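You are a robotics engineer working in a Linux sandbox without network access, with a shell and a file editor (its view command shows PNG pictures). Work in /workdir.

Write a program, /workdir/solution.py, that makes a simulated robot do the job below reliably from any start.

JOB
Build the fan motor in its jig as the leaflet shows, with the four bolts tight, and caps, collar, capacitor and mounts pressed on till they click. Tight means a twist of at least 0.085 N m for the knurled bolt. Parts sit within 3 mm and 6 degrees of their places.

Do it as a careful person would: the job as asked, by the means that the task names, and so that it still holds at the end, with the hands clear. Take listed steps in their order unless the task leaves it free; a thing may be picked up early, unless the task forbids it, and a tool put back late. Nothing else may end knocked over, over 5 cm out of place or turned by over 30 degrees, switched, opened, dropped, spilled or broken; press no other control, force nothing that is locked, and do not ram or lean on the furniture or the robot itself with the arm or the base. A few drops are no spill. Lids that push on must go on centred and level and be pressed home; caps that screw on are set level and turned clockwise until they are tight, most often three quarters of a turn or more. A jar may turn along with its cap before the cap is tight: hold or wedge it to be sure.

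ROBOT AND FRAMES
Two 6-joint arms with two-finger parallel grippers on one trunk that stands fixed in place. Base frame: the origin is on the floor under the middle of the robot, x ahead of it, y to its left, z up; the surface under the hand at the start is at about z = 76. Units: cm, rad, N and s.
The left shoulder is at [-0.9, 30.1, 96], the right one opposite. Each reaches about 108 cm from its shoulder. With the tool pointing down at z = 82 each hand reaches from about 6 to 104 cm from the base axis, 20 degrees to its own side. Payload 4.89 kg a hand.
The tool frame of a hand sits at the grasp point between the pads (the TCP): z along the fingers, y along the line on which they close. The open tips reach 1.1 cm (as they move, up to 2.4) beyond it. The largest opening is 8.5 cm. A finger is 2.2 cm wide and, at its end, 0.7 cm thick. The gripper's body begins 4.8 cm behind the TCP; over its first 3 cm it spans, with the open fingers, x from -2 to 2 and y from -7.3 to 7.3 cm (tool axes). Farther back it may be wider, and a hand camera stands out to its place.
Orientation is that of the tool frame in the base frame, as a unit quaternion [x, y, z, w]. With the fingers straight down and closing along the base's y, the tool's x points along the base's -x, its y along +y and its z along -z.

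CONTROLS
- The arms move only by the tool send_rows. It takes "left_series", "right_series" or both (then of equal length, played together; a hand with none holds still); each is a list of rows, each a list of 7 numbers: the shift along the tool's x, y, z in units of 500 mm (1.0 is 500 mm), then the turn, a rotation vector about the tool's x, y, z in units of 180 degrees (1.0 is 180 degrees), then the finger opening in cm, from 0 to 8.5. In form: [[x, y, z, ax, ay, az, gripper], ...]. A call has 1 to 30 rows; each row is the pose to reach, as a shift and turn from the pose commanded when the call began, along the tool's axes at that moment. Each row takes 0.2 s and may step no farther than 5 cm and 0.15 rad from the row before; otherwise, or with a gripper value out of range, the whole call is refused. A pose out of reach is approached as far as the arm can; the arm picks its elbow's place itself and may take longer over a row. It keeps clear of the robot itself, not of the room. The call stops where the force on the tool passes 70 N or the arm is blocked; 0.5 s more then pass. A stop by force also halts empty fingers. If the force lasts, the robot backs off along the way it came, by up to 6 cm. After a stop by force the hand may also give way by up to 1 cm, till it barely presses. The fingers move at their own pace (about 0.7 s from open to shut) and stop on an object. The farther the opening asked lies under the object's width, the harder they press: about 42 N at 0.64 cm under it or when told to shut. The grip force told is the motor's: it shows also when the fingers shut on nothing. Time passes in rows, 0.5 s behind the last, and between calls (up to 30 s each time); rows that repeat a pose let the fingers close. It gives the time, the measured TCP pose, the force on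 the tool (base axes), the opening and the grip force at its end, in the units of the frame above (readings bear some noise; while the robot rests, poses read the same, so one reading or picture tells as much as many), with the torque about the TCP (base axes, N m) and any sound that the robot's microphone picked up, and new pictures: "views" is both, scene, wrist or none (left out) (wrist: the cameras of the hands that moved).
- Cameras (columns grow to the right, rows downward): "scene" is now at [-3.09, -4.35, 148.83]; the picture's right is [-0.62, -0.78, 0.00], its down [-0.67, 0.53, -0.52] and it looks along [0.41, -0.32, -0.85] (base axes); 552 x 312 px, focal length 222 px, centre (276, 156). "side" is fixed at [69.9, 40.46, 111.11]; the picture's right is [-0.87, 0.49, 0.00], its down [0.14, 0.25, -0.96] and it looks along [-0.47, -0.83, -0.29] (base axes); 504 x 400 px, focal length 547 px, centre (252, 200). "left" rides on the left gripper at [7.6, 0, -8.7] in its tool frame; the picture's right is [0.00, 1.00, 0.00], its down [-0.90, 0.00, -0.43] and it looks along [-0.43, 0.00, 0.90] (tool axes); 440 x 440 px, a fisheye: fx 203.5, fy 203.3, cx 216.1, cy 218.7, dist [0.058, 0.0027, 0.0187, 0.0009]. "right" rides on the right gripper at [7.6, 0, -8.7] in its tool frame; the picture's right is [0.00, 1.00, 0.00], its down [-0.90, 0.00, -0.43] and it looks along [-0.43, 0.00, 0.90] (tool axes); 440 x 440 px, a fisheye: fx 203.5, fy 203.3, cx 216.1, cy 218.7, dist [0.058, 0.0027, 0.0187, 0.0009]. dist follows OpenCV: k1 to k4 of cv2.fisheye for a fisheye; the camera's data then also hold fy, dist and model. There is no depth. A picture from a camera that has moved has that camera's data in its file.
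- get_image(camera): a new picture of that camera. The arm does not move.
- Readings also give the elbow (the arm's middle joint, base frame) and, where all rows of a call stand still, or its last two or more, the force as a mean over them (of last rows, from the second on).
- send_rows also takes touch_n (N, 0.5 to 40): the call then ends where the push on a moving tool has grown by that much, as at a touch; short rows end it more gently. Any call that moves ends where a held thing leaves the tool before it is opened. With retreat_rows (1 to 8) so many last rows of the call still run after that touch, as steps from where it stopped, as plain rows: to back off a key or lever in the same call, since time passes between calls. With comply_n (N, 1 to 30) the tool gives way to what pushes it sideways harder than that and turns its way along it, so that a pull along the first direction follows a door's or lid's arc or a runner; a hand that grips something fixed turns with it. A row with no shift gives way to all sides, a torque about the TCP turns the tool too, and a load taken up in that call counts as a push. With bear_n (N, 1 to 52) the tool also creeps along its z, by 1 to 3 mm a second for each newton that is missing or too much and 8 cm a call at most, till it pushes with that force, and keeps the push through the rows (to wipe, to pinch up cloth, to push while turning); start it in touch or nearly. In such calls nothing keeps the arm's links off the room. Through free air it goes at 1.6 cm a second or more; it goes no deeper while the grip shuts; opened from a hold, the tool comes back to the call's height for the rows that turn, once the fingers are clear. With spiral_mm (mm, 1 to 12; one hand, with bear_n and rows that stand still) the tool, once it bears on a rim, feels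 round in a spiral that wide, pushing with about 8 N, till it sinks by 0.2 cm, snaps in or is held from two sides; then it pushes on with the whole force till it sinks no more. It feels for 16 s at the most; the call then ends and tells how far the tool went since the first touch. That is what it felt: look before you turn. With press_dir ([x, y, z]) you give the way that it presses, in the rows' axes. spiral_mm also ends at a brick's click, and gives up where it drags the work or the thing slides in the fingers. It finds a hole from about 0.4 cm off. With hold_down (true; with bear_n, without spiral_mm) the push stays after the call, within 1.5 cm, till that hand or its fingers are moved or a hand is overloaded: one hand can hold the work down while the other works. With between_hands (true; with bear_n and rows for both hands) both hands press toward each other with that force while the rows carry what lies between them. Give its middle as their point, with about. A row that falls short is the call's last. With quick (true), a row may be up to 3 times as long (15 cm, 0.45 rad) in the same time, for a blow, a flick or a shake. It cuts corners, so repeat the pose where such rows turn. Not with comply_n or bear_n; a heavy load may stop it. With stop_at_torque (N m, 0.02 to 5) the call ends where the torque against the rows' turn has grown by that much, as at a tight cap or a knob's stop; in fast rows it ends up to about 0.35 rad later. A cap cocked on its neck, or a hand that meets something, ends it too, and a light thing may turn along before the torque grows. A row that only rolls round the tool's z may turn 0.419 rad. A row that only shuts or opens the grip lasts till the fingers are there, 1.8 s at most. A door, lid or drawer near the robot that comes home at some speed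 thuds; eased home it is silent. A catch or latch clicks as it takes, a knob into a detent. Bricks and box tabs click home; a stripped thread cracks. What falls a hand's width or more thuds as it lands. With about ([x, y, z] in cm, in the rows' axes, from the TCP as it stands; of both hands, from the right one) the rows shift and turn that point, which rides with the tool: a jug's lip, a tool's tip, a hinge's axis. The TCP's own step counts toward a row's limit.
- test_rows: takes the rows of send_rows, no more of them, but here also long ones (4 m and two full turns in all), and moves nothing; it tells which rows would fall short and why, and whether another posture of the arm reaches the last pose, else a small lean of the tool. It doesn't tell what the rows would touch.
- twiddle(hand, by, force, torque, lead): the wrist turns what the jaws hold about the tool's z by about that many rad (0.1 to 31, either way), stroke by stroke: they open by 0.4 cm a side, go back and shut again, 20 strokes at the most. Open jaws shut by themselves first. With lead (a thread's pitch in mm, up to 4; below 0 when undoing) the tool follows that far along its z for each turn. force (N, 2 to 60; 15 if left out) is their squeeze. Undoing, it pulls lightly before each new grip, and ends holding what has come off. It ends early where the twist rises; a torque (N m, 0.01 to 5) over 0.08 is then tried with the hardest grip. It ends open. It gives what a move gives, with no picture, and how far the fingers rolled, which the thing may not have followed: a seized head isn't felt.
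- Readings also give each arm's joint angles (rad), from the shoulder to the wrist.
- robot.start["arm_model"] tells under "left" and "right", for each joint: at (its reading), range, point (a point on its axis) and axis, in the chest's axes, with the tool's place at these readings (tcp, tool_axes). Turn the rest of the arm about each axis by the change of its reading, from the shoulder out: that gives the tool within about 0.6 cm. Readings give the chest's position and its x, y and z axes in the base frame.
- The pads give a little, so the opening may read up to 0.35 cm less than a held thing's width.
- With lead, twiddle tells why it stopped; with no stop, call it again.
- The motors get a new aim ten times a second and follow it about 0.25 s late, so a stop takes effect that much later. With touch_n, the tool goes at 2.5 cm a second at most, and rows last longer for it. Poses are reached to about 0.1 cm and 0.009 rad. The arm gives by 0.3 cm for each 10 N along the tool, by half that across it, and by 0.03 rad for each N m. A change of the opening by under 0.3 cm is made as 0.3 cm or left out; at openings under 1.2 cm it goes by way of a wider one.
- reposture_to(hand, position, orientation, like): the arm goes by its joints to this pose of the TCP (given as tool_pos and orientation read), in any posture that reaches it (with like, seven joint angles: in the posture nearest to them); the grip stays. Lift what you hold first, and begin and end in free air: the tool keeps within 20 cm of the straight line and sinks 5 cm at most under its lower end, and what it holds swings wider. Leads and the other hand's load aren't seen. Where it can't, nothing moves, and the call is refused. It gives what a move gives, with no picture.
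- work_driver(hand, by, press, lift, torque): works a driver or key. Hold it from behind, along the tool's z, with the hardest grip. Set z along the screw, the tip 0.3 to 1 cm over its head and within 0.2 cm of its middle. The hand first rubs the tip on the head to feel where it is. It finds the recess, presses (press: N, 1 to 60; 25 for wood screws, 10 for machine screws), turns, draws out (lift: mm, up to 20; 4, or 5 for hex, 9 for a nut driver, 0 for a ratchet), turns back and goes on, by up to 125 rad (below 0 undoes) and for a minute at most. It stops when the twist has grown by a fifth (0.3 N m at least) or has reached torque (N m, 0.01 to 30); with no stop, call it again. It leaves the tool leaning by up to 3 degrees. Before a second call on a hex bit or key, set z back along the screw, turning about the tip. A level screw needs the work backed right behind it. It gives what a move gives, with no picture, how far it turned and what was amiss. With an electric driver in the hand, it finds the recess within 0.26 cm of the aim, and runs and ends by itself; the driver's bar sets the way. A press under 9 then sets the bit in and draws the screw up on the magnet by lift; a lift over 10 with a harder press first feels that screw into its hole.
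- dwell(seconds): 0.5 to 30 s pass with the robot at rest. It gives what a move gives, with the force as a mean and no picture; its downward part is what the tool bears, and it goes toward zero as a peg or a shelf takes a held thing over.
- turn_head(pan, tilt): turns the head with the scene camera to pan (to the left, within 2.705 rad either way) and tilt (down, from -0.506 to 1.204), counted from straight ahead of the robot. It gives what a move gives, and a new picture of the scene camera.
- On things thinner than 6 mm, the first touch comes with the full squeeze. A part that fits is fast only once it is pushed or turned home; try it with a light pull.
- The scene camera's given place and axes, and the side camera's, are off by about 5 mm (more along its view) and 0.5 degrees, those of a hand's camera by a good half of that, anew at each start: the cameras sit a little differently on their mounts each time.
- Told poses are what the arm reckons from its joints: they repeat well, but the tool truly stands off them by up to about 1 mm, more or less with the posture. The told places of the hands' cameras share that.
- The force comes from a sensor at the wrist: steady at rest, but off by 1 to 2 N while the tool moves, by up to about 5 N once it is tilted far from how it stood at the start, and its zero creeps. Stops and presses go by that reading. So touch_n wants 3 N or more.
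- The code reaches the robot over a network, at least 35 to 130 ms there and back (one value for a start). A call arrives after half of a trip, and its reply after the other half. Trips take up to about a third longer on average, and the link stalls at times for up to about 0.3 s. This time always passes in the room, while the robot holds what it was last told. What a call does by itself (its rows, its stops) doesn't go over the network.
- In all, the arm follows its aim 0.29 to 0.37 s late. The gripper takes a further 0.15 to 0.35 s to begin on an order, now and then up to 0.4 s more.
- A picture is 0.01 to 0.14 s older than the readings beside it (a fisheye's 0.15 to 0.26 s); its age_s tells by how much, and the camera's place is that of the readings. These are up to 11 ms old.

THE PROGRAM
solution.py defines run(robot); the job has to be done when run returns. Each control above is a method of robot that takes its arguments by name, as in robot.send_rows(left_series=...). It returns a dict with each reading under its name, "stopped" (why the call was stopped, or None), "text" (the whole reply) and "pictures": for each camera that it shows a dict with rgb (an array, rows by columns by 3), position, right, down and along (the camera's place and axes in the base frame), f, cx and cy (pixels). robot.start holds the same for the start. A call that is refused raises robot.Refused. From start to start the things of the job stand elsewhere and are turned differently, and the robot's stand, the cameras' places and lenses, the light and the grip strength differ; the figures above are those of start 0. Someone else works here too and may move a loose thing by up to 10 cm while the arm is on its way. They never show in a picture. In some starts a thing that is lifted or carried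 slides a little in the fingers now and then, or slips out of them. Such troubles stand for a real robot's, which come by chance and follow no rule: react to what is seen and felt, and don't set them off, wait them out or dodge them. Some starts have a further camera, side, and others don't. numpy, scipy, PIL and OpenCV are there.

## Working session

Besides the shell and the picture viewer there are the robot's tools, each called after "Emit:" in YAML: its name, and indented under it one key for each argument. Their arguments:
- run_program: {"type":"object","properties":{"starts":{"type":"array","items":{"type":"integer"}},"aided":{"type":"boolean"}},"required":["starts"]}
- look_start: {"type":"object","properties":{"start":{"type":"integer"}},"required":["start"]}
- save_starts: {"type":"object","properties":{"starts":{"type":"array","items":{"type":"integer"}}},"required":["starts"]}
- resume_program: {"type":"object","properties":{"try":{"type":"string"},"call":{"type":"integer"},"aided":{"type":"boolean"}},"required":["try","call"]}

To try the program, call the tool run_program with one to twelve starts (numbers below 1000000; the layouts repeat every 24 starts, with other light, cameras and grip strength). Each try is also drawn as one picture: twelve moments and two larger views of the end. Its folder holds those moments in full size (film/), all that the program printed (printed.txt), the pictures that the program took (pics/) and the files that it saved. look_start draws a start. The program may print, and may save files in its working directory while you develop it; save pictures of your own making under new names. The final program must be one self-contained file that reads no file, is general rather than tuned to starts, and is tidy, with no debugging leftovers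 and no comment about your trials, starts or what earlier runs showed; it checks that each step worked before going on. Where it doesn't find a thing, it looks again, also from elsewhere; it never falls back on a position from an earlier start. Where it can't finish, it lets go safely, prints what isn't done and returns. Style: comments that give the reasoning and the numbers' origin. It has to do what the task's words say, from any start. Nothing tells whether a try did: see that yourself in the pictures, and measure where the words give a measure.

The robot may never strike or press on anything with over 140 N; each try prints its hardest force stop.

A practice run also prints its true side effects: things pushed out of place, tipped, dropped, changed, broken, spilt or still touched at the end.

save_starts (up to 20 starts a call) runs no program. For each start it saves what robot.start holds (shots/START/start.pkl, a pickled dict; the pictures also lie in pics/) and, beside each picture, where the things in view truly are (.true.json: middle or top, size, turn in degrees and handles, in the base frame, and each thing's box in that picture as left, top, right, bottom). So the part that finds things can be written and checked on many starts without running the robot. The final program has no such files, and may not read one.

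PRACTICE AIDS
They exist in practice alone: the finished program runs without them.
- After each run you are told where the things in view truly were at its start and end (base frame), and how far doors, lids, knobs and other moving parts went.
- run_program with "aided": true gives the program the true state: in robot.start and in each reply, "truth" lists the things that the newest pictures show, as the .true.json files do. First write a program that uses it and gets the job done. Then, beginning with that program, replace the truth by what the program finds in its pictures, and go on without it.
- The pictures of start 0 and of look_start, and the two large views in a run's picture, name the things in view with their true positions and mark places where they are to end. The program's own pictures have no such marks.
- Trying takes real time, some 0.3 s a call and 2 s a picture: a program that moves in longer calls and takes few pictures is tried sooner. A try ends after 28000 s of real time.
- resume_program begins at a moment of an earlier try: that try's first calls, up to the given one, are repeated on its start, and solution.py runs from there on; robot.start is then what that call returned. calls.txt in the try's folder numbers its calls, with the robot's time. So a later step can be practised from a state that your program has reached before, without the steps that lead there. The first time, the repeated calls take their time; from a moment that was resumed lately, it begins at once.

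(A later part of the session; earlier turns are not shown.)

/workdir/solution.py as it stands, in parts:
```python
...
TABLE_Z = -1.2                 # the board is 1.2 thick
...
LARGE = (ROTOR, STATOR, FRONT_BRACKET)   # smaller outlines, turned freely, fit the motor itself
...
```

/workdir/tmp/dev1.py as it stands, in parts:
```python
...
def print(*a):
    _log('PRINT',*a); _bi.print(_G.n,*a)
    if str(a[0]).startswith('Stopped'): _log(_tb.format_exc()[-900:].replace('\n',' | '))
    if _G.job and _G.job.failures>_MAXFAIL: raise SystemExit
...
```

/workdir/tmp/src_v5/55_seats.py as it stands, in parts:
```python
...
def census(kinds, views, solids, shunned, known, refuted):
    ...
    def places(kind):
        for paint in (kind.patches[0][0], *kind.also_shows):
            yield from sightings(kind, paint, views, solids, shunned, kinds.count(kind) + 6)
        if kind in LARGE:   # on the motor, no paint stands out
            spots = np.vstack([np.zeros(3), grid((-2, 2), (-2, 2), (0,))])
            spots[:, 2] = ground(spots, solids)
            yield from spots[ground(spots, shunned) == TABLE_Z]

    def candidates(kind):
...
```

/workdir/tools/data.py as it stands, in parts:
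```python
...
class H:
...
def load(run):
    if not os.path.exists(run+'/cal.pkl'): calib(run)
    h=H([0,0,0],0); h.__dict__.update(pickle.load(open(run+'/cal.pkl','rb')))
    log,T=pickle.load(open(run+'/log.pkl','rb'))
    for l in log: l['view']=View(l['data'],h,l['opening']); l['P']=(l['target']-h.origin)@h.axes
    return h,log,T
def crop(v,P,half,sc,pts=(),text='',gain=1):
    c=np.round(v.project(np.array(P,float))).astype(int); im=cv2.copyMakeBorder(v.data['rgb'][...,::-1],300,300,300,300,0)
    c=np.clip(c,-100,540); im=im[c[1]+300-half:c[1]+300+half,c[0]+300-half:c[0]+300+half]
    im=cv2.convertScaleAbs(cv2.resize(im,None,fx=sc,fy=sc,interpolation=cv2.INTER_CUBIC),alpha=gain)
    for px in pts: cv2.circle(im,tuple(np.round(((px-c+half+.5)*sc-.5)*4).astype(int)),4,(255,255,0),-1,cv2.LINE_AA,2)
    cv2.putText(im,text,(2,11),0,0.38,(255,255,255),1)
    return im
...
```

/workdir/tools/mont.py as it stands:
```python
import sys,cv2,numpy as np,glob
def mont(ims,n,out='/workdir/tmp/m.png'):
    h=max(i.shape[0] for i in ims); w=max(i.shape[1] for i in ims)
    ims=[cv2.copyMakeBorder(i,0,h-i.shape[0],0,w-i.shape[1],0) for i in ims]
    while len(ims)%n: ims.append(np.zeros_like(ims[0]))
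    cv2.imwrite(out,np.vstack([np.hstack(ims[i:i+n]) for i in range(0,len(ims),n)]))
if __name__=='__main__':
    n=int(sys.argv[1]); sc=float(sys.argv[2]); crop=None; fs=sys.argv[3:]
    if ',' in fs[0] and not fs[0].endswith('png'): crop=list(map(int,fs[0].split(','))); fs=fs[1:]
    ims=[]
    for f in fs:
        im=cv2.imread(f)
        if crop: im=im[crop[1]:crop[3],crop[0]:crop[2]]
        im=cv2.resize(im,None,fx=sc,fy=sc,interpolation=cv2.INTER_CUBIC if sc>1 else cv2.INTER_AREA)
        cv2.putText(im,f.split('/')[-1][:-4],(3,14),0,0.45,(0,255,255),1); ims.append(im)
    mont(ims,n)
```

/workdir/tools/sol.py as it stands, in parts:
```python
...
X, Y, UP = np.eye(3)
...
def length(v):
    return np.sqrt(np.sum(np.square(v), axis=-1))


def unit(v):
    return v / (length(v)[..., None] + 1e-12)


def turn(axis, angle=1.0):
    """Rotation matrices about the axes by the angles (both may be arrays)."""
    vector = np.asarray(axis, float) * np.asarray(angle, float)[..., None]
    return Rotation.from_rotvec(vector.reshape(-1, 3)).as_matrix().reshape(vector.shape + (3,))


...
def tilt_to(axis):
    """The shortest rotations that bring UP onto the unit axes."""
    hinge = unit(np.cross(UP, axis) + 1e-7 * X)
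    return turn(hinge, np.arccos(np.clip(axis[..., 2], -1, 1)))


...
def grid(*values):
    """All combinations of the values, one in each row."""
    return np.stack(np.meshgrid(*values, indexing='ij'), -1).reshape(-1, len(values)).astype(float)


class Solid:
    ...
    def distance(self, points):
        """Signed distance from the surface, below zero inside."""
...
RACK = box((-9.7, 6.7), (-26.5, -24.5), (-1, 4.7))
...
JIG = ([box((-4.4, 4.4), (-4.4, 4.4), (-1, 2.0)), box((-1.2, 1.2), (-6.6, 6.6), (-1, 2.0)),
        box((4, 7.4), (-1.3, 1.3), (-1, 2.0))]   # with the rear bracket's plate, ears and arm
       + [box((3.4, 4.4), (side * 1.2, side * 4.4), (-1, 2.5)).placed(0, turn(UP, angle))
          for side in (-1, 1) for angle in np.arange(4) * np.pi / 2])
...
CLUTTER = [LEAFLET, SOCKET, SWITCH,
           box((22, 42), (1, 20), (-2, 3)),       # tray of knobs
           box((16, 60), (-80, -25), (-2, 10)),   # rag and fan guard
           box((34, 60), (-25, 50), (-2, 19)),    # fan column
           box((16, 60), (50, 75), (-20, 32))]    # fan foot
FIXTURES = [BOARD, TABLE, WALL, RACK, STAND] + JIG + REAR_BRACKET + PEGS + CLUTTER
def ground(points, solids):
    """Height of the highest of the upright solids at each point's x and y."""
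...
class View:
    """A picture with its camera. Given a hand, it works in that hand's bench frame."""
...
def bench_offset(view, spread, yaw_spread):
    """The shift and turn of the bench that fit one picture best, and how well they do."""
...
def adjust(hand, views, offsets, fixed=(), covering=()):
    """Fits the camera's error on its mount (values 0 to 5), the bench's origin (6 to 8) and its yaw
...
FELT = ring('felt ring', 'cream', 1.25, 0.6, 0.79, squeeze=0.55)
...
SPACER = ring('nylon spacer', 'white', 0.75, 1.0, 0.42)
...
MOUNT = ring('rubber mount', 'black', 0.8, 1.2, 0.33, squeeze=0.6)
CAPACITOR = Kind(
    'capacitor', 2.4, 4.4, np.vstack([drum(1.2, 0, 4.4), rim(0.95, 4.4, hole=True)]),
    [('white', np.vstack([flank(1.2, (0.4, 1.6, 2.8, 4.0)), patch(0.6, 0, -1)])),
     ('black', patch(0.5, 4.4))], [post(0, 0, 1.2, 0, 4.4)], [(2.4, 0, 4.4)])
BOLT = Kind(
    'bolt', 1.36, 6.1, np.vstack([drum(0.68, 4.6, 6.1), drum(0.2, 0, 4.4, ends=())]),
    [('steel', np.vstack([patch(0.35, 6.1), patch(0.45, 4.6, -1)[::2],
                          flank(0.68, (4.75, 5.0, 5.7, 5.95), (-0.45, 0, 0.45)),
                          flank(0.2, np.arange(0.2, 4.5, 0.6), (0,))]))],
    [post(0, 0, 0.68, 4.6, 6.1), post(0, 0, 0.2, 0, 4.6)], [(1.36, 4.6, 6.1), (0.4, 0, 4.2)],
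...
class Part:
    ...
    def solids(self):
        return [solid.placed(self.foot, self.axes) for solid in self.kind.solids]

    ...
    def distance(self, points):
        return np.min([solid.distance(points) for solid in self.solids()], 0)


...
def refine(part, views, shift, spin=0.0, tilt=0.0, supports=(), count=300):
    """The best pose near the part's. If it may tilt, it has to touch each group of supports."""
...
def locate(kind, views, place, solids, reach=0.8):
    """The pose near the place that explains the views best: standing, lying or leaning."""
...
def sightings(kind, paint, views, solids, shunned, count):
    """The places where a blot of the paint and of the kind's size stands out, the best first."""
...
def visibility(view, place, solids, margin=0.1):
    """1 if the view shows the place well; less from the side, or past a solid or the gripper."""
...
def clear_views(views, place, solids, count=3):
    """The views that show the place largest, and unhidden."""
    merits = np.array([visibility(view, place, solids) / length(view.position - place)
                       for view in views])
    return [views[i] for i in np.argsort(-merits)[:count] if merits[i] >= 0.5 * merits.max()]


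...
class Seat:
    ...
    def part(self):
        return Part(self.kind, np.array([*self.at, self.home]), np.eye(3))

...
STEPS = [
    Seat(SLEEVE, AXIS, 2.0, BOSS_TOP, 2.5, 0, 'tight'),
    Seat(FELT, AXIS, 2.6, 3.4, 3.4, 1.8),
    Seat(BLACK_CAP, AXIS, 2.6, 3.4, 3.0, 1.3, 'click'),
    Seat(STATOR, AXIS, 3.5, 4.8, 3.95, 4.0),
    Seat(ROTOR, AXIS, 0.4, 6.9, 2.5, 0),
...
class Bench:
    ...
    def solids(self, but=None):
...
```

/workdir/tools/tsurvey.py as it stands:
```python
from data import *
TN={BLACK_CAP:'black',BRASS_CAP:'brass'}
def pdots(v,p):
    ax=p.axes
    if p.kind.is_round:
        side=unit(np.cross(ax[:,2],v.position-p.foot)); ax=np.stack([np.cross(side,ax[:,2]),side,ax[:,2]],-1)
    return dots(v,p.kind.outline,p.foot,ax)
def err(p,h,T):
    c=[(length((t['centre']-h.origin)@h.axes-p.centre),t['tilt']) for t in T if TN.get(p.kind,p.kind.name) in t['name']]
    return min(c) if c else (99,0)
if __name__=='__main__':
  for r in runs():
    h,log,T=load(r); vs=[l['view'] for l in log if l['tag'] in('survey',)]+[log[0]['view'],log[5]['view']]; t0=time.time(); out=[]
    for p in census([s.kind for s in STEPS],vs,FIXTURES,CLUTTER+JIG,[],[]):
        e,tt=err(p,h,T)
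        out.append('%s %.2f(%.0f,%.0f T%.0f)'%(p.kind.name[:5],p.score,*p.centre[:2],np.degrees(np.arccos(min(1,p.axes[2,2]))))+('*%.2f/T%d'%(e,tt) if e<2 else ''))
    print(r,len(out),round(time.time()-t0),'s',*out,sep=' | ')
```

```bash
cd /workdir/tools && cat data.py | head -50; cat > c307.py <<'E'
from rl import *
import json
from mont import mont
np.set_printoptions(precision=2,suppress=True,linewidth=200)
D='/workdir/runs/045_start307/pics/'
def V(n,h,op=8.5):
    d=json.load(open(D+'%03d_right.json'%n)); d['rgb']=cv2.imread(D+'%03d_right.png'%n)[...,::-1]
    return View(d,h,op)
h=H([65.4,4.6,77.2],0); h.origin=np.array([65.4,4.6,77.2]); h.axes=turn(UP,np.radians(-45)); h.camera_error=np.zeros(6)
vs=[V(n,h) for n in (21,23,27,30,32,35)]
ok=adjust(h,vs,[bench_offset(v,0.9,0.02)[0] for v in vs])
NS=[441,443,445,447,449,451,453,455,457,460,462,465,467,469,471,473,475,477,479,481]
if __name__=='__main__':
    print(ok,h.origin,h.camera_error)
    for n in NS:
        v=V(n,h); a=v.axes[2]; print(n,v.position,v.position-a*v.position[2]/a[2])
    print((np.array([70.7,0.9,79.9])-h.origin)@h.axes)
E
python3 c307.py
```

```text
import sys,pickle,glob,os,time; sys.path.insert(0,'/workdir/tools')
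from sol import *
from mont import mont
import lay
np.set_printoptions(precision=3,suppress=True,linewidth=200)
class H:
    def __init__(s,o,yaw,e=np.zeros(6)): s.origin=np.array(o); s.axes=turn(UP,yaw); s.camera_error=np.array(e); s.balance=np.float32(1)
def calib(run,verbose=True):
    s=int(run.split('start')[1]); log,T=pickle.load(open(run+'/log.pkl','rb')); o,yaw=lay.bench(lay.allthings(s%24))
    h=H(o+[0.9,-0.8,0],yaw+0.025); L=[l for l in log if l['tag']=='jig']; t=time.time()
    b,q=bench_offset(View(L[0]['data'],h),2.2,0.05); h.origin=h.origin+h.axes@b[:3]; h.axes=h.axes@turn(UP,b[3])
    vs=[View(l['data'],h) for l in L]; r=[bench_offset(v,0.9,0.004) for v in vs]
    e=adjust(h,vs,[b[:3] for b,_ in r]); z0=h.origin[2]; e0=h.camera_error.copy()
    e=adjust(h,vs,np.zeros((len(vs),3)),77.2)
    if verbose: print(s,round(q,2),np.array([q for _,q in r]).round(2),'err %.2f'%e,'dz %.2f'%(z0-77.2),(h.origin-o)[:2],'yaw %.3f'%(np.arctan2(h.axes[1,0],h.axes[0,0])-yaw),h.camera_error,e0[:3]-h.camera_error[:3],'%.0fs'%(time.time()-t))
    pickle.dump(h.__dict__,open(run+'/cal.pkl','wb'))
def load(run):
    if not os.path.exists(run+'/cal.pkl'): calib(run)
    h=H([0,0,0],0); h.__dict__.update(pickle.load(open(run+'/cal.pkl','rb')))
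    log,T=pickle.load(open(run+'/log.pkl','rb'))
    for l in log: l['view']=View(l['data'],h,l['opening']); l['P']=(l['target']-h.origin)@h.axes
    return h,log,T
def crop(v,P,half,sc,pts=(),text='',gain=1):
    c=np.round(v.project(np.array(P,float))).astype(int); im=cv2.copyMakeBorder(v.data['rgb'][...,::-1],300,300,300,300,0)
    c=np.clip(c,-100,540); im=im[c[1]+300-half:c[1]+300+half,c[0]+300-half:c[0]+300+half]
    im=cv2.convertScaleAbs(cv2.resize(im,None,fx=sc,fy=sc,interpolation=cv2.INTER_CUBIC),alpha=gain)
    for px in pts: cv2.circle(im,tuple(np.round(((px-c+half+.5)*sc-.5)*4).astype(int)),4,(255,255,0),-1,cv2.LINE_AA,2)
    cv2.putText(im,text,(2,11),0,0.38,(255,255,255),1)
    return im
def dots(v,outline,o=np.zeros(3),ax=np.eye(3)):
    px,n,f=trace(v,outline,np.array(o,float)[None],ax[None]); return px[0][f[0]>0]
def runs(): return sorted({r.split('start')[1]:r for r in sorted(glob.glob('/workdir/runs/02[0-4]_start*')) if os.path.exists(r+'/log.pkl')}.values(),key=lambda r:int(r.split('start')[1]))
if __name__=='__main__':
    for r in runs(): calib(r)
True [65.41  4.63 77.17] [-0.05  0.01 -0.05 -0.   -0.   -0.  ]
441 [ -0.06 -10.89  26.28] [ 3.21  1.17 -0.  ]
443 [11.55 -5.05 26.27] [20.51  3.93  0.  ]
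445 [ 18.14 -26.21  22.53] [ 18.13 -17.87   0.  ]
447 [  0.58 -23.69  26.26] [  0.48 -11.21   0.  ]
449 [-21.36 -25.93  26.31] [-21.35 -13.42   0.  ]
451 [-27.72  -4.58  26.23] [-30.86   7.55   0.  ]
453 [-16.14  -2.37  26.31] [-9.98  8.59  0.  ]
455 [  4.31 -22.53  16.77] [  4.3  -14.58   0.  ]
457 [ -1.47 -15.33  16.68] [  6.18 -17.34   0.  ]
460 [ 13.75 -16.53  14.72] [  1.54 -16.65   0.  ]
462 [16.3  18.45 27.78] [12.35 14.47  0.  ]
465 [51.8  -7.7  18.44] [29.62 -3.16  0.  ]
467 [-38.62  -4.82  27.54] [-34.71 -10.96   0.  ]
469 [-28.93  19.98  27.8 ] [-25.12  16.06   0.  ]
471 [-8.22 19.24 27.86] [-4.18 15.31  0.  ]
473 [-0.16  7.76 24.56] [-0.06 -3.88  0.  ]
475 [-7.83 -0.15 24.56] [ 3.86 -0.03  0.  ]
477 [ 0.1  -7.8  24.61] [-0.03  3.94  0.  ]
479 [ 7.8   0.08 24.55] [-3.93  0.13  0.  ]
481 [  1.13 -19.53  16.61] [ -5.72 -15.57   0.  ]
[6.37 1.12 2.73]
```

```bash
cd /workdir/tools && sed -i 's/np.radians(-45)/np.radians(45)/' c307.py && python3 c307.py && cat > c307b.py <<'E'
from c307 import *
vs=[V(n,h) for n in (441,443,445,447,449,451,453,462,465,467,469,471,473,475,477,479)]
fitted=[s.part() for s in STEPS[:12]]; S=FIXTURES+[s for p in fitted for s in p.solids()]
for sh,name in ((CLUTTER+JIG+[RACK],'nojig'),(CLUTTER,'jig')):
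    for paint in ('steel','white'):
        for place in sightings(BOLT,paint,vs,S,sh,7):
            new=all(p.distance(place+0.7*UP+np.outer((0,1.4),UP)).min()>0.3 for p in fitted)
            if length(place[:2])<14:
                ch=clear_views(vs,place+0.7*UP,S); p=locate(BOLT,ch,place,S)
                print(name,paint,place,new,[vs.index(v) for v in ch],ps(p),p.body,[round(float(visibility(v,p.body,S)),2) for v in ch])
            else: print(name,paint,place)
# true pose
c=(np.array([70.7,0.9,79.9])-h.origin)@h.axes
ax=tilt_to(unit(np.array([-0.22,1,0.0])))
p=Part(BOLT,c-ax[:,2]*3.05,ax)
for idx in ([12,13,14,15],[12,14,15],[12],[13],[14],[15],[0],[1],[2]):
    q=refine(p,[vs[i] for i in idx],0.2,0.1,0.1); print(idx,ps(q),q.body,q.axes[:,2])
q=refine(p,vs[12:],0.2,0.1,0.1)
mont([crop(v,q.centre,45,4,pdots(v,q)) for v in vs[12:]+vs[:2]],3)
E
python3 c307b.py
```

```text
True [65.42  4.63 77.15] [-0.05  0.01 -0.08 -0.   -0.    0.  ]
441 [-10.89   0.05  26.32] [ 1.17 -3.21  0.  ]
443 [ -5.04 -11.55  26.31] [  3.95 -20.5    0.  ]
445 [-26.2  -18.16  22.57] [-17.84 -18.14   0.  ]
447 [-23.69  -0.6   26.3 ] [-11.21  -0.5    0.  ]
449 [-25.96  21.33  26.35] [-13.44  21.34   0.  ]
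451 [-4.62 27.72 26.27] [ 7.52 30.87  0.  ]
453 [-2.39 16.14 26.35] [8.58 9.99 0.  ]
455 [-22.53  -4.33  16.81] [-14.57  -4.31   0.  ]
457 [-15.33   1.46  16.72] [-17.34  -6.2    0.  ]
460 [-16.51 -13.78  14.75] [-16.65  -1.54   0.  ]
462 [ 18.47 -16.28  27.82] [ 14.49 -12.33   0.  ]
465 [ -7.65 -51.82  18.48] [ -3.12 -29.6    0.  ]
467 [-4.86 38.62 27.58] [-11.    34.71   0.  ]
469 [19.95 28.95 27.84] [16.03 25.15  0.  ]
471 [19.23  8.25 27.9 ] [15.3  4.2  0. ]
473 [ 7.77  0.17 24.6 ] [-3.88  0.06 -0.  ]
475 [-0.16  7.84 24.6 ] [-0.03 -3.86  0.  ]
477 [-7.81 -0.11 24.65] [3.94 0.03 0.  ]
479 [ 0.09 -7.8  24.59] [0.13 3.94 0.  ]
481 [-19.53  -1.16  16.65] [-15.57   5.71   0.  ]
[ 1.12 -6.37  2.75]
nojig steel [ -9.5  -21.25   0.  ]
nojig steel [ -4.5 -17.5   0. ]
nojig steel [-16.5  -4.    0. ]
nojig steel [-16.5   4.    0. ]
nojig steel [ -6.5 -21.5   0. ]
nojig steel [  9.   -32.75  -1.2 ]
nojig steel [ 27.75 -24.5   -1.2 ]
nojig white [-16.5   4.    0. ]
nojig white [-16.5  -4.    0. ]
nojig white [ -9.75 -21.     0.  ]
nojig white [  9.   -32.75  -1.2 ]
nojig white [ -6.25 -21.25   0.  ]
nojig white [ 31.75 -24.25  -1.2 ]
nojig white [-9.5 18.5  0. ]
jig steel [ -9.5  -21.25   0.  ]
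jig steel [ -4.5 -17.5   0. ]
jig steel [-16.5  -4.    0. ]
jig steel [-16.5   4.    0. ]
jig steel [ -6.5 -21.5   0. ]
jig steel [  9.   -32.75  -1.2 ]
jig steel [-0.25  5.5   2.9 ] True [13, 14, 12] bolt [-1.98  5.    1.69] T59 s0.62 [-0.1   5.59  2.87] [1.0, 1.0, 1.0]
jig white [-16.5   4.    0. ]
jig white [-16.5  -4.    0. ]
jig white [ -9.75 -21.     0.  ]
jig white [  9.   -32.75  -1.2 ]
jig white [ -6.25 -21.25   0.  ]
jig white [ 31.75 -24.25  -1.2 ]
jig white [-9.5 18.5  0. ]
[12, 13, 14, 15] bolt [ 1.06 -6.39  2.79] T86 s0.81 [ 0.52 -4.16  2.96] [-0.24  0.97  0.07]
[12, 14, 15] bolt [ 1.1  -6.37  2.74] T87 s0.89 [ 0.62 -4.12  2.87] [-0.21  0.98  0.06]
[12] bolt [ 0.96 -6.32  2.16] T80 s0.92 [ 0.75 -4.07  2.56] [-0.09  0.98  0.18]
[13] bolt [ 0.9  -6.41  2.67] T90 s0.76 [ 0.25 -4.21  2.69] [-0.28  0.96  0.01]
[14] bolt [ 1.23 -6.31  2.37] T82 s0.79 [ 0.65 -4.11  2.69] [-0.25  0.96  0.14]
[15] bolt [ 1.09 -6.26  2.23] T82 s1.11 [ 0.6  -4.04  2.56] [-0.21  0.97  0.14]
[0] bolt [ 1.33 -6.27  2.13] T77 s0.84 [ 0.74 -4.11  2.66] [-0.26  0.94  0.23]
[1] bolt [ 1.34 -6.12  2.09] T80 s1.09 [ 0.81 -3.92  2.48] [-0.23  0.96  0.17]
[2] bolt [ 1.35 -6.49  2.72] T92 s1.04 [ 1.03 -4.22  2.65] [-0.14  0.99 -0.03]
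```

View /workdir/tmp/m.png

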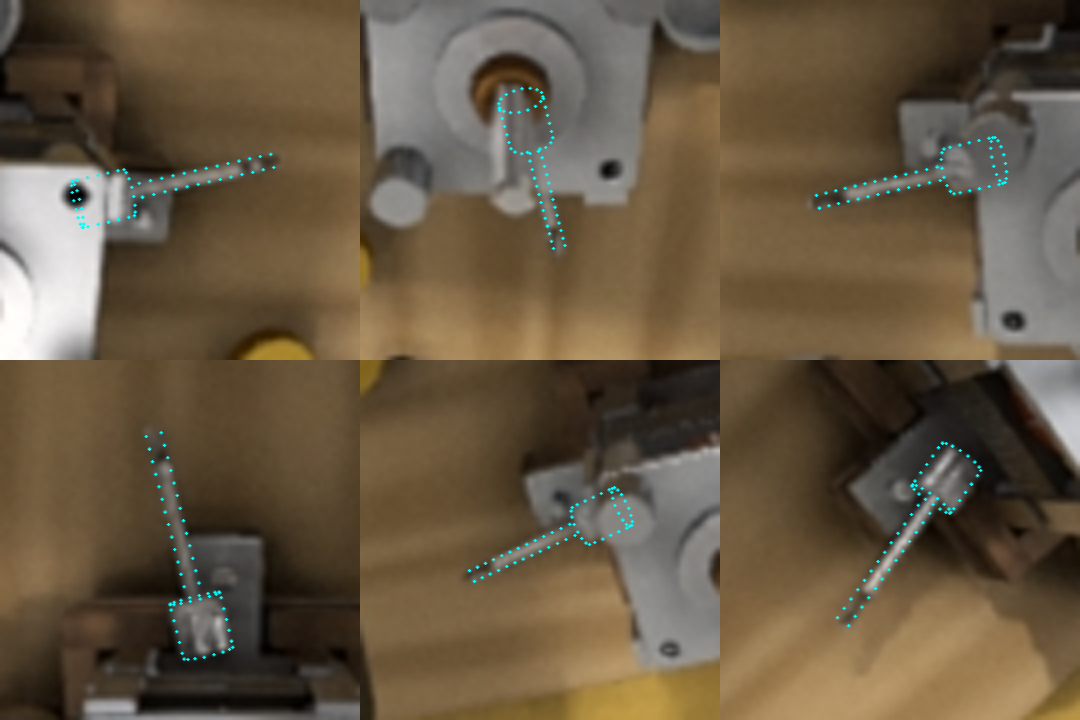

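```bash
cd /workdir/tools && cat > c307c.py <<'E'
from c307 import *
sets={'a':(441,443,445,447,449,451,453,462,465,467,469,471,473,475,477,479),
      'b':(364,366,369,371,373,375,377,381,383,385,387,389,392,394,396,398)}
for key,nf in (('a',12),('b',11)):
    vs=[V(n,h) for n in sets[key]]
    fitted=[s.part() for s in STEPS[:nf]]; S=FIXTURES+[s for p in fitted for s in p.solids()]
    spots=grid(np.arange(-6,7,2),np.arange(-6,7,2),(0,)); spots=spots[ground(spots,JIG)>0]; spots[:,2]=ground(spots,S)
    t=time.time()
    for place in spots:
        isnew=lambda q: all(p.distance(q+np.outer((0,1.4),UP)).min()>0.3 for p in fitted)
        if not isnew(place+0.7*UP): print(key,place,'not new'); continue
        ch=clear_views(vs,place+0.7*UP,S); p=locate(BOLT,ch,place,S)
        print(key,place,[vs.index(v) for v in ch],ps(p),p.body,isnew(p.body),[round(float(visibility(v,p.body,S)),2) for v in ch])
    print(time.time()-t)
E
python3 c307c.py
```

```text
a [-4.  -4.   2.5] [15, 14, 1] bolt [-1.68 -5.36 10.38] T90 s0.57 [-2.26 -3.14 10.38] True [1.0, 1.0, 1.0]
a [-4.  -2.   2.5] [14, 0, 1] bolt [-3.12  0.08  3.18] T90 s0.57 [-3.24 -2.22  3.18] False [1.0, 1.0, 0.3]
a [-4.  0.  2.] [14, 0, 1] bolt [-2.98  0.28  2.68] T90 s0.55 [-2.92  2.58  2.68] False [0.3, 0.3, 0.3]
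a [-4.   2.   2.5] [14, 13, 0] bolt [-2.19  3.1   2.68] T90 s0.57 [-3.19  1.03  2.68] False [1.0, 0.3, 1.0]
a [-4.   4.   2.5] [13, 14, 0] bolt [-3.03  0.2   3.18] T90 s0.50 [-3.08  2.5   3.18] False [0.3, 0.3, 1.0]
a [-2.  -4.   2.5] [15, 1, 0] bolt [ 1.01 -6.42  3.18] T90 s0.86 [ 0.57 -4.16  3.18] True [1.0, 1.0, 0.3]
a [-2.  -2.   9.7] [15, 14, 13] bolt [-3.06 -4.85  8.88] T90 s0.56 [-2.54 -2.61  8.88] False [1.0, 1.0, 1.0]
a [-2.   0.   8.2] [14, 13, 15] bolt [-2.82  0.34  8.88] T90 s0.61 [-2.55  2.62  8.88] False [1.0, 1.0, 1.0]
a [-2.   2.   9.7] [13, 14, 12] bolt [-0.14  2.91  8.88] T90 s0.58 [-2.43  2.72  8.88] False [1.0, 1.0, 1.0]
a [-2.   4.   2.5] [13, 0, 6] bolt [-2.79  4.88  8.88] T90 s0.55 [-2.53  2.6   8.88] False [1.0, 1.0, 1.0]
a [ 0. -6.  2.] [15, 14, 12] bolt [ 1.27 -7.35  2.68] T90 s0.77 [ 0.7  -5.12  2.68] True [1.0, 1.0, 1.0]
a [ 0. -4.  2.] [15, 1, 7] bolt [ 1.12 -6.28  2.68] T90 s0.99 [ 0.66 -4.02  2.68] True [1.0, 1.0, 1.0]
a [ 0.  -2.   8.2] [15, 12, 14] bolt [ 1.11 -6.37  2.68] T90 s0.86 [ 0.64 -4.11  2.68] True [1.0, 0.3, 0.3]
a [ 0.   0.  13.1] [12, 15, 13] bolt [-3.2  -2.59  9.48] T90 s0.41 [-1.32 -1.26  9.48] True [1.0, 1.0, 1.0]
a [0.  2.  8.2] [13, 12, 14] bolt [-0.16  2.89  8.88] T90 s0.59 [-2.45  2.65  8.88] False [1.0, 1.0, 1.0]
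a [0. 4. 2.] [13, 6, 3] bolt [1.52 3.02 2.68] T90 s0.58 [-0.39  4.3   2.68] True [1.0, 1.0, 1.0]
a [0. 6. 2.] [13, 12, 14] bolt [-1.98  5.01  1.69] T59 s0.62 [-0.1   5.6   2.87] True [1.0, 1.0, 1.0]
a [ 2.  -4.   2.5] [15, 1, 7] bolt [ 1.12 -6.28  2.68] T90 s0.99 [ 0.66 -4.03  2.68] True [1.0, 1.0, 1.0]
a [ 2.  -2.   8.2] [15, 12, 14] bolt [ 1.11 -6.37  2.68] T90 s0.86 [ 0.66 -4.11  2.68] True [1.0, 0.3, 0.3]
a [2.  0.  8.2] [12, 15, 13] bolt [ 2.87 -3.58  8.88] T90 s0.53 [ 2.53 -1.3   8.88] True [1.0, 1.0, 1.0]
a [2.  2.  9.7] [12, 13, 15] bolt [2.8  0.36 8.88] T90 s0.58 [2.52 2.65 8.88] False [1.0, 1.0, 1.0]
a [2.  4.  2.5] [13, 6, 5] bolt [1.38 4.71 8.88] T90 s0.55 [2.35 2.63 8.88] False [1.0, 1.0, 0.04]
a [ 4.  -4.   2.5] [15, 12, 1] bolt [ 0.96 -5.66  3.18] T90 s0.70 [ 0.46 -3.41  3.18] True [1.0, 0.3, 1.0]
a [ 4.  -2.   2.5] [12, 15, 11] bolt [ 3.7  -1.53  8.88] T90 s0.59 [ 2.37 -3.4   8.88] True [1.0, 1.0, 0.75]
a [4. 0. 2.] [12, 11, 7] bolt [ 2.94 -2.05  3.88] T90 s0.66 [3.73 0.11 3.88] True [1.0, 1.0, 1.0]
a [4.  2.  2.5] [12, 6, 11] bolt [5.93 1.03 6.25] T180 s0.58 [5.93 1.03 3.95] True [1.0, 0.98, 1.0]
a [4.  4.  2.5] [12, 13, 6] bolt [ 3.24  3.4  12.75] T180 s0.47 [ 3.24  3.4  10.45] True [1.0, 1.0, 0.25]
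a [6.  0.  3.2] [12, 15, 13] bolt [6.16 0.95 6.25] T180 s0.53 [6.16 0.95 3.95] True [1.0, 1.0, 1.0]
33.10377073287964
b [-4.  -4.   2.5] [15, 14, 1] bolt [-0.72 -3.62 10.38] T90 s0.56 [-3.01 -3.42 10.38] True [1.0, 1.0, 1.0]
b [-4.  -2.   2.5] [14, 1, 0] bolt [-1.72 -4.61  8.88] T90 s0.58 [-2.84 -2.6   8.88] False [1.0, 1.0, 1.0]
b [-4.  0.  2.] [14, 1, 0] bolt [-2.47 -3.33  2.68] T90 s0.49 [-2.95 -1.08  2.68] False [1.0, 0.3, 1.0]
b [-4.   2.   2.5] [14, 13, 0] bolt [0.03 2.96 8.88] T90 s0.53 [-2.27  2.85  8.88] True [1.0, 1.0, 1.0]
b [-4.   4.   2.5] [13, 14, 0] bolt [0.03 2.96 8.88] T90 s0.53 [-2.27  2.85  8.88] True [1.0, 1.0, 1.0]
b [-2.  -4.   2.5] [15, 1] bolt [ 1.75 -5.54  2.01] T51 s0.78 [ 0.01 -5.88  3.47] True [1.0, 1.0]
b [-2.  -2.   9.7] [15, 14, 1] bolt [ 0.93 -5.4   2.68] T90 s0.75 [ 0.46 -3.15  2.68] False [1.0, 0.3, 1.0]
b [-2.   0.   8.2] [14, 15, 13] bolt [-4.   -2.15  2.68] T90 s0.51 [-3.88  0.15  2.68] True [1.0, 0.3, 0.3]
b [-2.   2.   8.2] [13, 14, 12] bolt [-2.93  0.46  8.88] T90 s0.50 [-2.45  2.71  8.88] True [1.0, 1.0, 1.0]
b [-2.   4.   2.5] [13, 0, 6] bolt [-0.16  3.15  8.88] T90 s0.58 [-2.45  2.99  8.88] True [1.0, 1.0, 1.0]
b [ 0. -6.  2.] [15, 14, 12] bolt [ 1.36 -7.72  2.68] T90 s0.77 [ 0.7  -5.52  2.68] True [1.0, 1.0, 1.0]
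b [ 0. -4.  2.] [15, 1, 7] bolt [ 1.1  -6.33  2.68] T90 s1.02 [ 0.6  -4.08  2.68] True [1.0, 1.0, 1.0]
b [ 0.  -2.   8.2] [15, 12, 14] bolt [ 1.11 -6.38  2.68] T90 s0.86 [ 0.62 -4.14  2.68] True [1.0, 0.3, 0.3]
b [ 0.   0.  13.1] [12, 15, 14] bolt [ 3.63 -1.05  9.48] T90 s0.43 [1.79 0.33 9.48] True [1.0, 1.0, 0.3]
b [0.  2.  8.2] [13, 12, 14] bolt [0.   2.92 8.88] T90 s0.49 [-2.29  2.77  8.88] True [1.0, 1.0, 1.0]
b [0. 4. 2.] [13, 0, 6] bolt [1.79 5.26 1.69] T62 s0.65 [-0.16  5.77  2.79] True [1.0, 1.0, 1.0]
b [0. 6. 2.] [13, 12, 14] bolt [-1.88  5.47  1.71] T60 s0.58 [0.1  5.7  2.86] True [1.0, 1.0, 1.0]
b [ 2.  -4.   2.5] [15, 1, 7] bolt [ 1.11 -6.32  2.68] T90 s1.02 [ 0.6  -4.08  2.68] True [1.0, 1.0, 1.0]
b [ 2.  -2.   8.2] [15, 12, 14] bolt [ 1.12 -6.38  2.68] T90 s0.86 [ 0.62 -4.13  2.68] True [1.0, 0.3, 0.3]
b [2.  0.  8.2] [12, 15, 13] bolt [ 2.88 -3.53  8.88] T90 s0.51 [ 2.53 -1.26  8.88] True [1.0, 1.0, 1.0]
b [2.  2.  9.7] [12, 13, 15] bolt [2.79 0.34 8.88] T90 s0.60 [2.48 2.61 8.88] False [1.0, 1.0, 1.0]
b [2.  4.  2.5] [13, 6, 0] bolt [1.6  3.13 3.18] T90 s0.58 [-0.67  3.48  3.18] True [1.0, 1.0, 0.3]
b [ 4.  -4.   2.5] [15, 12, 1] bolt [ 1.22 -5.22  8.88] T90 s0.57 [ 2.52 -3.32  8.88] True [1.0, 1.0, 1.0]
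b [ 4.  -2.   2.5] [12, 7, 11] bolt [ 2.93 -2.07  3.88] T90 s0.66 [3.67 0.11 3.88] True [1.0, 1.0, 1.0]
b [4. 0. 2.] [12, 11, 7] bolt [ 2.92 -2.07  3.88] T90 s0.66 [3.68 0.1  3.88] True [1.0, 1.0, 1.0]
b [4.  2.  2.5] [12, 11, 7] bolt [ 2.93 -2.07  3.88] T90 s0.66 [3.67 0.11 3.88] True [1.0, 1.0, 1.0]
b [4.  4.  2.5] [12, 13, 6] bolt [ 3.32  3.31 12.75] T180 s0.48 [ 3.32  3.31 10.45] True [1.0, 1.0, 0.25]
b [6.  0.  3.2] [12, 15, 13] bolt [6.16 1.   6.25] T180 s0.54 [6.16 1.   3.95] True [1.0, 1.0, 1.0]
32.270179271698
```

```bash
cd /workdir && sed -n '/^class Hand/,$p' src/20_arm.py; cd tools; cat > c307d.py <<'E'
from c307 import *
vs=[V(n,h) for n in (441,443,445,447,449,451,453,462,465,467,469,471,473,475,477,479)]
fitted=[s.part() for s in STEPS[:12]]; S=FIXTURES+[s for p in fitted for s in p.solids()]
spots=grid(np.arange(-6,7,2),np.arange(-6,7,2),(0,)); spots=spots[ground(spots,JIG)>0]; spots[:,2]=ground(spots,S)
isnew=lambda q: all(p.distance(q+np.outer((0,1.4),UP)).min()>0.3 for p in fitted)
for k in (CAPACITOR,SPACER,MOUNT,FELT):
    t=time.time(); R=[locate(k,clear_views(vs,place+0.7*UP,S),place,S) for place in spots]
    R=sorted([p for p in R if isnew(p.body)],key=lambda p:-p.score)
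    print('%.0fs'%(time.time()-t),*[ps(p) for p in R[:4]],sep=' | ')
E
python3 c307d.py
```

```text
class Hand:
    """One arm with its gripper and camera. A pose is a TCP position and a matrix of tool axes."""

    def __init__(self, robot, name):
        self.robot, self.name = robot, name
        self.mirror = np.array([1.0, 1.0 if name == 'right' else -1.0, 1.0])
        self.reply = robot.start
        self.heard_click = False
        # Each arm is off by its own millimetre, so each keeps its own idea of the bench frame.
        self.origin, self.axes = np.zeros(3), np.eye(3)
        self.camera_error = np.zeros(6)   # shift and turn of the camera on its mount
        self.balance = np.float32(1)      # the camera's colour gains
        self.aim = self.base_pose()       # the commanded pose, from which rows are counted
        self.asked_opening = WIDE_OPEN
        self.held = None                  # the part in the fingers, in the tool frame
        self.barred = []                  # places that the wrist has failed to reach

    # Readings

    def reading(self, key):
        return np.array(self.reply[f'{self.name}_{key}'], float)

    def base_pose(self):
        return self.reading('tool_pos'), Rotation.from_quat(self.reading('orientation')).as_matrix()

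    def to_base(self, position, axes):
        return position @ self.axes.T + self.origin, self.axes @ axes

    def to_bench(self, position, axes):
        return (position - self.origin) @ self.axes, self.axes.T @ axes

    def pose(self):
        return self.to_bench(*self.base_pose())

    def aimed_pose(self):
        return self.to_bench(*self.aim)

    def opening(self):
        return float(np.clip(self.reading('grip_width'), 0, WIDE_OPEN))

    def grips(self, width):
        """Whether the fingers press on something that wide. Pads and felt give by up to 0.6."""
        return (max(width - 0.6, 0.15) < self.opening() < width + 0.25
                and self.reading('gripper_force') > 1)

    def tips(self):
        """The point between the fingertips."""
        position, axes = self.pose()
        return position + axes[:, 2] * tip_depth(self.opening())

    def force(self):
        mean = self.reply.get(f'{self.name}_mean force')
        return (self.reading('force') if mean is None else np.array(mean)) @ self.axes

    # Kinematics

    def outward(self, position):
        """The level direction from this arm's shoulder to the position."""
        shoulder = (SHOULDER * self.mirror - self.origin) @ self.axes
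        return unit((position - shoulder) * [1, 1, 0])

    def jig_distance(self):
        """The level distance from this arm's shoulder to the motor's axis."""
        return length((self.origin - SHOULDER * self.mirror)[:2])

    def posture(self, position, axes):
        """Shoulder pan, the wrist's distance and height in the arm's plane, pitch, swing, roll."""
        position, axes = self.to_base(position, axes)
        axes = axes * np.outer(self.mirror, self.mirror)
        wrist = position * self.mirror - TOOL_LENGTH * axes[..., 2] - SHOULDER
        radius = np.maximum(length(wrist[..., :2]), SIDE_OFFSET)
        pan = np.arctan2(wrist[..., 1], wrist[..., 0]) - np.arcsin(SIDE_OFFSET / radius)
        rest = turn(UP, -pan) @ axes @ DOWNWARD
        pitch = np.arctan2(rest[..., 0, 2], rest[..., 2, 2])
        return np.stack([pan, np.sqrt(radius ** 2 - SIDE_OFFSET ** 2) - WRIST_LINK * np.cos(pitch),
                         wrist[..., 2] + WRIST_LINK * np.sin(pitch), pitch,
                         -np.arcsin(np.clip(rest[..., 1, 2], -1, 1)),
                         np.arctan2(rest[..., 1, 0], rest[..., 1, 1])], -1)

    def pose_of(self, posture):
        pan, out, up, pitch, swing, roll = np.moveaxis(posture, -1, 0)
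        axes = turn(UP, pan) @ turn(Y, pitch) @ turn(X, swing) @ turn(UP, roll) @ DOWNWARD
        wrist = (heading(pan) * (out + WRIST_LINK * np.cos(pitch))[..., None]
                 + heading(pan + np.pi / 2) * SIDE_OFFSET
                 + UP * (up - WRIST_LINK * np.sin(pitch))[..., None])
        position = (SHOULDER + wrist + TOOL_LENGTH * axes[..., 2]) * self.mirror
        return self.to_bench(position, axes * np.outer(self.mirror, self.mirror))

    def reaches(self, position, axes, spare=0.0):
        _, out, up, pitch, swing, roll = np.moveaxis(self.posture(position, axes), -1, 0)
        stretch, wrist = np.hypot(out, up), position - TOOL_LENGTH * axes[..., 2]
        # The limits on pitch and swing keep the wrist well away from its singular posture.
        return ((stretch < STRETCH_MAX - spare) & (stretch > STRETCH_MIN + spare) & (out > 11)
                & (np.abs(roll) < ROLL_MAX) & (np.abs(swing) < 1.1) & (np.abs(pitch) < 1.4)
                & np.all([length(wrist - place) > 8 for place in self.barred], axis=0))

    def clearance(self, positions, axes, opening, solids, load=(), enough=3.0, berth=13):
        """For each pose, the least gap between the solids and the hand, its wrist and its load.

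        The other arm (radius 6) counts as a solid too, with the berth for its radius."""
        start, end = PARKED_ARM * self.mirror
        body = TRUNK + [Solid((start + end) / 2, (berth, berth, length(end - start) / 2),
                              tilt_to(unit(end - start)), is_round=True)]
        solids = solids + [solid.placed(-self.origin @ self.axes, self.axes.T) for solid in body]
        axes = np.broadcast_to(axes, (len(positions), 3, 3))
        centres, radii = gripper_balls(opening)
        pads = radii < 0.5
        groups = [(centres[pads], radii[pads]), (centres[~pads], radii[~pads])]
        groups += [(solid.corners(), 0.0) for solid in load]
        found = [gaps(positions[:, None] + points @ axes.transpose(0, 2, 1), sizes, solids, enough)
                 for points, sizes in groups]
        # The wrist's two housings (radius 6) stand beside the tool, at the forearm's end.
        pan, out, up = self.posture(positions, axes)[:, :3].T
        joint = SHOULDER + heading(pan) * out[:, None] + UP * up[:, None]
        housings = np.stack([joint, joint + SIDE_OFFSET * heading(pan + np.pi / 2)], 1)
        found.append(gaps((housings * self.mirror - self.origin) @ self.axes, 8.0, solids, enough))
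        return np.min(found, axis=0)

    # Motion

    def call(self, control, **arguments):
        """Uses a control. Returns why it stopped, or an empty text."""
        try:
            self.reply = getattr(self.robot, control)(**arguments)
        except self.robot.Refused as refusal:
            raise Trouble(f'{control} was refused: {refusal}') from refusal
        self.heard_click |= any(word in str(self.reply.get('heard')) for word in ('snap', 'click'))
        return self.reply['stopped'] or ('out of reach' * ('out of reach' in self.reply['text']))

    def send(self, positions, axes, rest=0, openings=None, **options):
        """Goes through the poses, a row each, and rests. Returns whether a touch ended the move."""
        axes = np.broadcast_to(axes, (len(positions), 3, 3))
        openings = openings or [self.asked_opening] * len(positions)
        self.asked_opening = openings[-1]
        poses = [(*self.to_base(p, a), o) for p, a, o in zip(positions, axes, openings)]
        poses += poses[-1:] * rest
        while poses:
            chunk, (start, start_axes) = poses[:30], self.aim
            rows = [np.r_[(p - start) @ start_axes / 50, rotation_vector(start_axes.T @ a) / np.pi,
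                          opening].tolist() for p, a, opening in chunk]
            stop = self.call('send_rows', **{f'{self.name}_series': rows}, **options)
            position, measured_axes = self.base_pose()
            if stop:
                self.aim = position, measured_axes
                if 'as was asked' in stop or 'the amount asked' in stop:
                    return True
                if 'out of reach' in stop and -axes[-1, 2, 2] < 0.95:
                    self.barred.append(positions[-1] - TOOL_LENGTH * axes[-1, :, 2])
                # A loss is also reported when the fingertips come off a part which they only
                # pressed, and when felt gives between them.
                harmless = not self.held or (self.held.kind is FELT and self.grips(FELT.width))
                if not (harmless and 'left the tool' in stop):
                    raise Trouble(stop)
                poses = poses[1 + np.argmin([length(p - position) for p, _, _ in chunk]):]
                continue
            self.aim, poses = chunk[-1][:2], poses[30:]
            if length(self.force()) < 2.5:
                # In free air the readings scatter round the commanded pose; leaning on them a
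                # little keeps the reckoning from drifting.
                error = rotation_vector(measured_axes @ self.aim[1].T)
                self.aim = (self.aim[0] + 0.4 * (position - self.aim[0]),
                            turn(error, 0.4) @ self.aim[1])
        return False

    def line(self, position, axes=None, step=3.0, rest=0, touch=None):
        """A straight move. With touch it ends at that force and returns whether it did."""
        start, start_axes = self.aimed_pose()
        twist = rotation_vector((start_axes if axes is None else axes) @ start_axes.T)
        count = int(max(length(position - start) / step, length(twist) / 0.13)) + 1
        shares = np.arange(1, count + 1) / count
        return self.send(start + np.outer(shares, position - start),
                         turn(twist, shares) @ start_axes, rest,
                         **({'touch_n': touch} if touch else {}))

    def shift(self, by, **options):
        return self.line(self.aimed_pose()[0] + by, **options)

    def grip(self, opening):
        """Sets the fingers and returns the opening that they reach."""
        self.asked_opening = float(np.clip(opening, 0, WIDE_OPEN))
        self.shift(0.0, rest=1)
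        return self.opening()

    def roll_left(self):
        """How far the last joint can still turn clockwise."""
        return ROLL_MAX + self.mirror[1] * self.posture(*self.aimed_pose())[5]

    def roll(self, angle, sink=0.0, **options):
        """Turns clockwise about the tool's axis. Returns whether a torque ended the turn."""
        position, axes = self.aimed_pose()
        shares = np.linspace(0, 1, int(angle / ROLL_STEP) + 2)[1:]
        return self.send(position - np.outer(shares, sink * UP), axes @ turn(UP, angle * shares),
                         **options)

    def roll_back(self, position, angle, opening, grip):
        """Lets go, turns back by the angle about the position and grips again."""
        axes = self.aimed_pose()[1]
        angles = np.r_[np.linspace(0, angle, int(abs(angle) / ROLL_STEP) + 2), angle]
        self.send(np.tile(position, (len(angles), 1)), axes @ turn(UP, -angles),
                  openings=[opening] * (len(angles) - 1) + [grip])

    def bear(self, force, spiral_mm=None):
        """Pushes down and stays so. It gives way sideways, or feels for the hole in a spiral."""
        manner = {'spiral_mm': spiral_mm} if spiral_mm else {'comply_n': 1}
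        self.call('send_rows', **{f'{self.name}_series': [[0] * 6 + [self.asked_opening]] * 8},
                  bear_n=force, press_dir=(-self.aim[1][2]).tolist(), **manner)
        position, axes = self.pose()
        give = GIVE_UP * UP + GIVE_OUT * self.outward(position)
        self.aim = self.to_base(position - self.force()[2] * give, axes)

    def push(self, position, force):
        """Goes straight down to the position, or until it takes that force.

        As the arm yields outward under a load, it goes in short steps that are each aimed anew."""
        for _ in range(40):
            off, spare = self.pose()[0] - position, force - self.force()[2]
            if off[2] < 0 or spare < 0:
                break
            self.shift(-0.6 * off * [1, 1, 0] - (0.15 + 0.025 * spare) * UP, step=0.25, rest=1)

    def relax(self):
        """Takes the load off the tool where it stands."""
        self.line(self.pose()[0])

    def route(self, position, axes, height):
        """Poses that rise to the height, cross over and come down, all of them within reach."""
        start, start_axes = self.aimed_pose()
        shares = np.linspace(0, 1, 60)
        # Blending the postures keeps each joint within its range.
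        postures = np.linspace(self.posture(start, start_axes), self.posture(position, axes), 60)
        way, way_axes = self.pose_of(postures)
        way[:, 2] = np.maximum(start[2] + shares * (position[2] - start[2]), height)
        way = np.vstack([np.linspace(start, way[0], 30), way, np.linspace(way[-1], position, 30)])
        way_axes = np.concatenate([[start_axes] * 30, way_axes, [axes] * 30])
        postures = self.posture(way, way_axes)
        limits = [np.sqrt(np.maximum(stretch ** 2 - postures[:, 2] ** 2, 0))
                  for stretch in (STRETCH_MIN, STRETCH_MAX)]
        postures[:, 1] = np.clip(postures[:, 1], *limits)
        way, way_axes = self.pose_of(postures)
        # Resample evenly, in thirds of a row of at most 4 cm and 0.13 rad.
        twists = length(rotation_vector(way_axes[1:] @ way_axes[:-1].transpose(0, 2, 1)))
        rows = np.r_[0, np.cumsum(np.maximum(length(np.diff(way, axis=0)) / 4, twists / 0.13))]
        marks = np.linspace(0, rows[-1], 3 * (int(rows[-1]) + 1) + 1)
        return self.pose_of(np.stack([np.interp(marks, rows, c) for c in postures.T], -1))

    def travel(self, position, axes, solids):
        """Goes to a pose by the lowest route that keeps well clear of the solids."""
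        lowest = min(position[2], self.aimed_pose()[0][2])
        load = self.held.solids() if self.held else ()
        opening = self.opening() if self.held else self.asked_opening
        for wanted in (2.0, 0.7):
            for height in lowest + np.r_[0:12:2, 12:45:4]:
                way, way_axes = self.route(position, axes, height)
                gap = self.clearance(way, way_axes, opening, solids, load, wanted, berth=8)
                # Right over its ends a route cannot be freer than the ends themselves.
                needed = [at_end + np.maximum(0.3 * np.maximum(length(way - end) - 5, 0),
                                              np.minimum(length((way - end)[:, :2]), 0.8 - at_end))
                          for end, at_end in ((way[0], gap[0]), (way[-1], max(gap[-1], 0)))]
                if np.all(gap > np.minimum(np.min(needed, 0), wanted) - 0.25):
                    return self.follow(way[::3], way_axes[::3])
        raise Trouble('no free route')

    def follow(self, way, axes):
        """Follows a route. A load sets off gently: were it caught, it would drag the board."""
        free = 1 + bool(self.held) * np.argmax(length((way[:-1] - way[0])[:, :2]) > 1)
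        if free > 1 and self.send(way[1:free], axes[1:free], touch_n=2 * TOUCH):
            self.line(way[0], axes[0])
            self.let_go()
            raise Trouble('the part in the hand was caught on something')
        self.send(way[free:], axes[free:], rest=2)

    def let_go(self):
        """Lowers the held part until it bears, and leaves it there."""
        kind = self.held.kind
        self.shift(-30 * UP, step=0.4, touch=TOUCH)
        self.held = None
        self.grip(self.opening() + 1)
        self.shift((kind.height + 2) * UP)

    def park(self, solids):
        """Folds the arm up high beside its own shoulder, out of the other arm's way."""
        position, axes = self.to_bench(np.array([28.0, -68, 120]) * self.mirror, DOWNWARD)
        # The hand is 11 cm in radius, and needs room to swing as it leaves.
        position += max(20 - WALL.distance(position), 0) * (Y + 0.8 * X)
        self.travel(position, axes, solids)

    def picture(self):
        data = self.robot.get_image(camera=self.name)['pictures'][self.name]
        return View(data, self, self.opening())
49s | capacitor [ 0.12 -4.32  4.2 ] T0 s0.74 | capacitor [-0.06  5.5   4.2 ] T0 s0.69 | capacitor [-0.03 -5.43  2.38] T30 s0.66 | capacitor [ 2.39 -0.73  9.4 ] T90 s0.65
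26s | nylon spacer [ 0.55 -4.1   2.75] T90 s0.83 | nylon spacer [ 0.55 -4.1   2.75] T90 s0.83 | nylon spacer [-0.65  4.28  2.75] T90 s0.72 | nylon spacer [-3.23 -3.82  8.95] T90 s0.72
27s | rubber mount [6.33 0.7  4.  ] T90 s0.68 | rubber mount [ 0.94 -3.78  3.1 ] T0 s0.67 | rubber mount [ 1.08 -3.83  3.5 ] T0 s0.65 | rubber mount [-0.91 -5.63  2.8 ] T90 s0.65
30s | felt ring [-3.97 -1.82  9.45] T90 s0.62 | felt ring [-3.96 -1.82  9.45] T90 s0.62 | felt ring [ 0.08 -6.41  1.26] T74 s0.61 | felt ring [3.92 1.78 9.45] T90 s0.60
```

```bash
cd /workdir && cp solution.py tmp/solution_v5_final.py && python3 - <<'E'
f='src/55_seats.py'; s=open(f).read()
old="""        if kind in LARGE:   # on the motor, no paint stands out
            spots = np.vstack([np.zeros(3), grid((-2, 2), (-2, 2), (0,))])
            spots[:, 2] = ground(spots, solids)
            yield from spots[ground(spots, shunned) == TABLE_Z]
"""
new="""        if kind in (*LARGE, BOLT):   # on the motor, steel does not stand out
            spots = np.vstack([np.zeros(3), grid((-2, 2), (-2, 2), (0,))])
            if kind is BOLT:   # its heavy head can hold it on any ledge of the jig
                spots = grid(np.r_[-6:7:2], np.r_[-6:7:2], (0,))
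            spots[:, 2] = ground(spots, solids)
            yield from spots[(ground(spots, JIG) > 0) & (ground(spots, shunned) == TABLE_Z)]
"""
assert old in s; open(f,'w').write(s.replace(old,new))
E
python3 - <<'E'
import glob,os
fs=sorted([int(os.path.basename(f)[:3]) for f in glob.glob('/workdir/runs/045_start307/pics/*.png') if not os.path.basename(f).startswith('000')])
L=[l for l in open('/workdir/runs/045_start307/calls.txt')]
G=[l for l in L if 'get_image' in l]
print(len(fs),len(G))
for n,l in zip(fs,G):
    if n in (351,354,364): print(n,l.strip())
k=int(G[fs.index(354)].split()[0]); print(''.join(L[k-1:k+10]))
E
```

```text
199 199
351 305 727.1 s get_image
354 308 731.1 s get_image
364 318 749.9 s get_image
308 731.1 s get_image
309 732.1 s send_rows
310 734.5 s send_rows
311 736.0 s send_rows
312 737.9 s send_rows
313 742.9 s send_rows
314 744.9 s send_rows
315 746.1 s send_rows
316 747.7 s send_rows
317 749.8 s send_rows
318 749.9 s get_image
```

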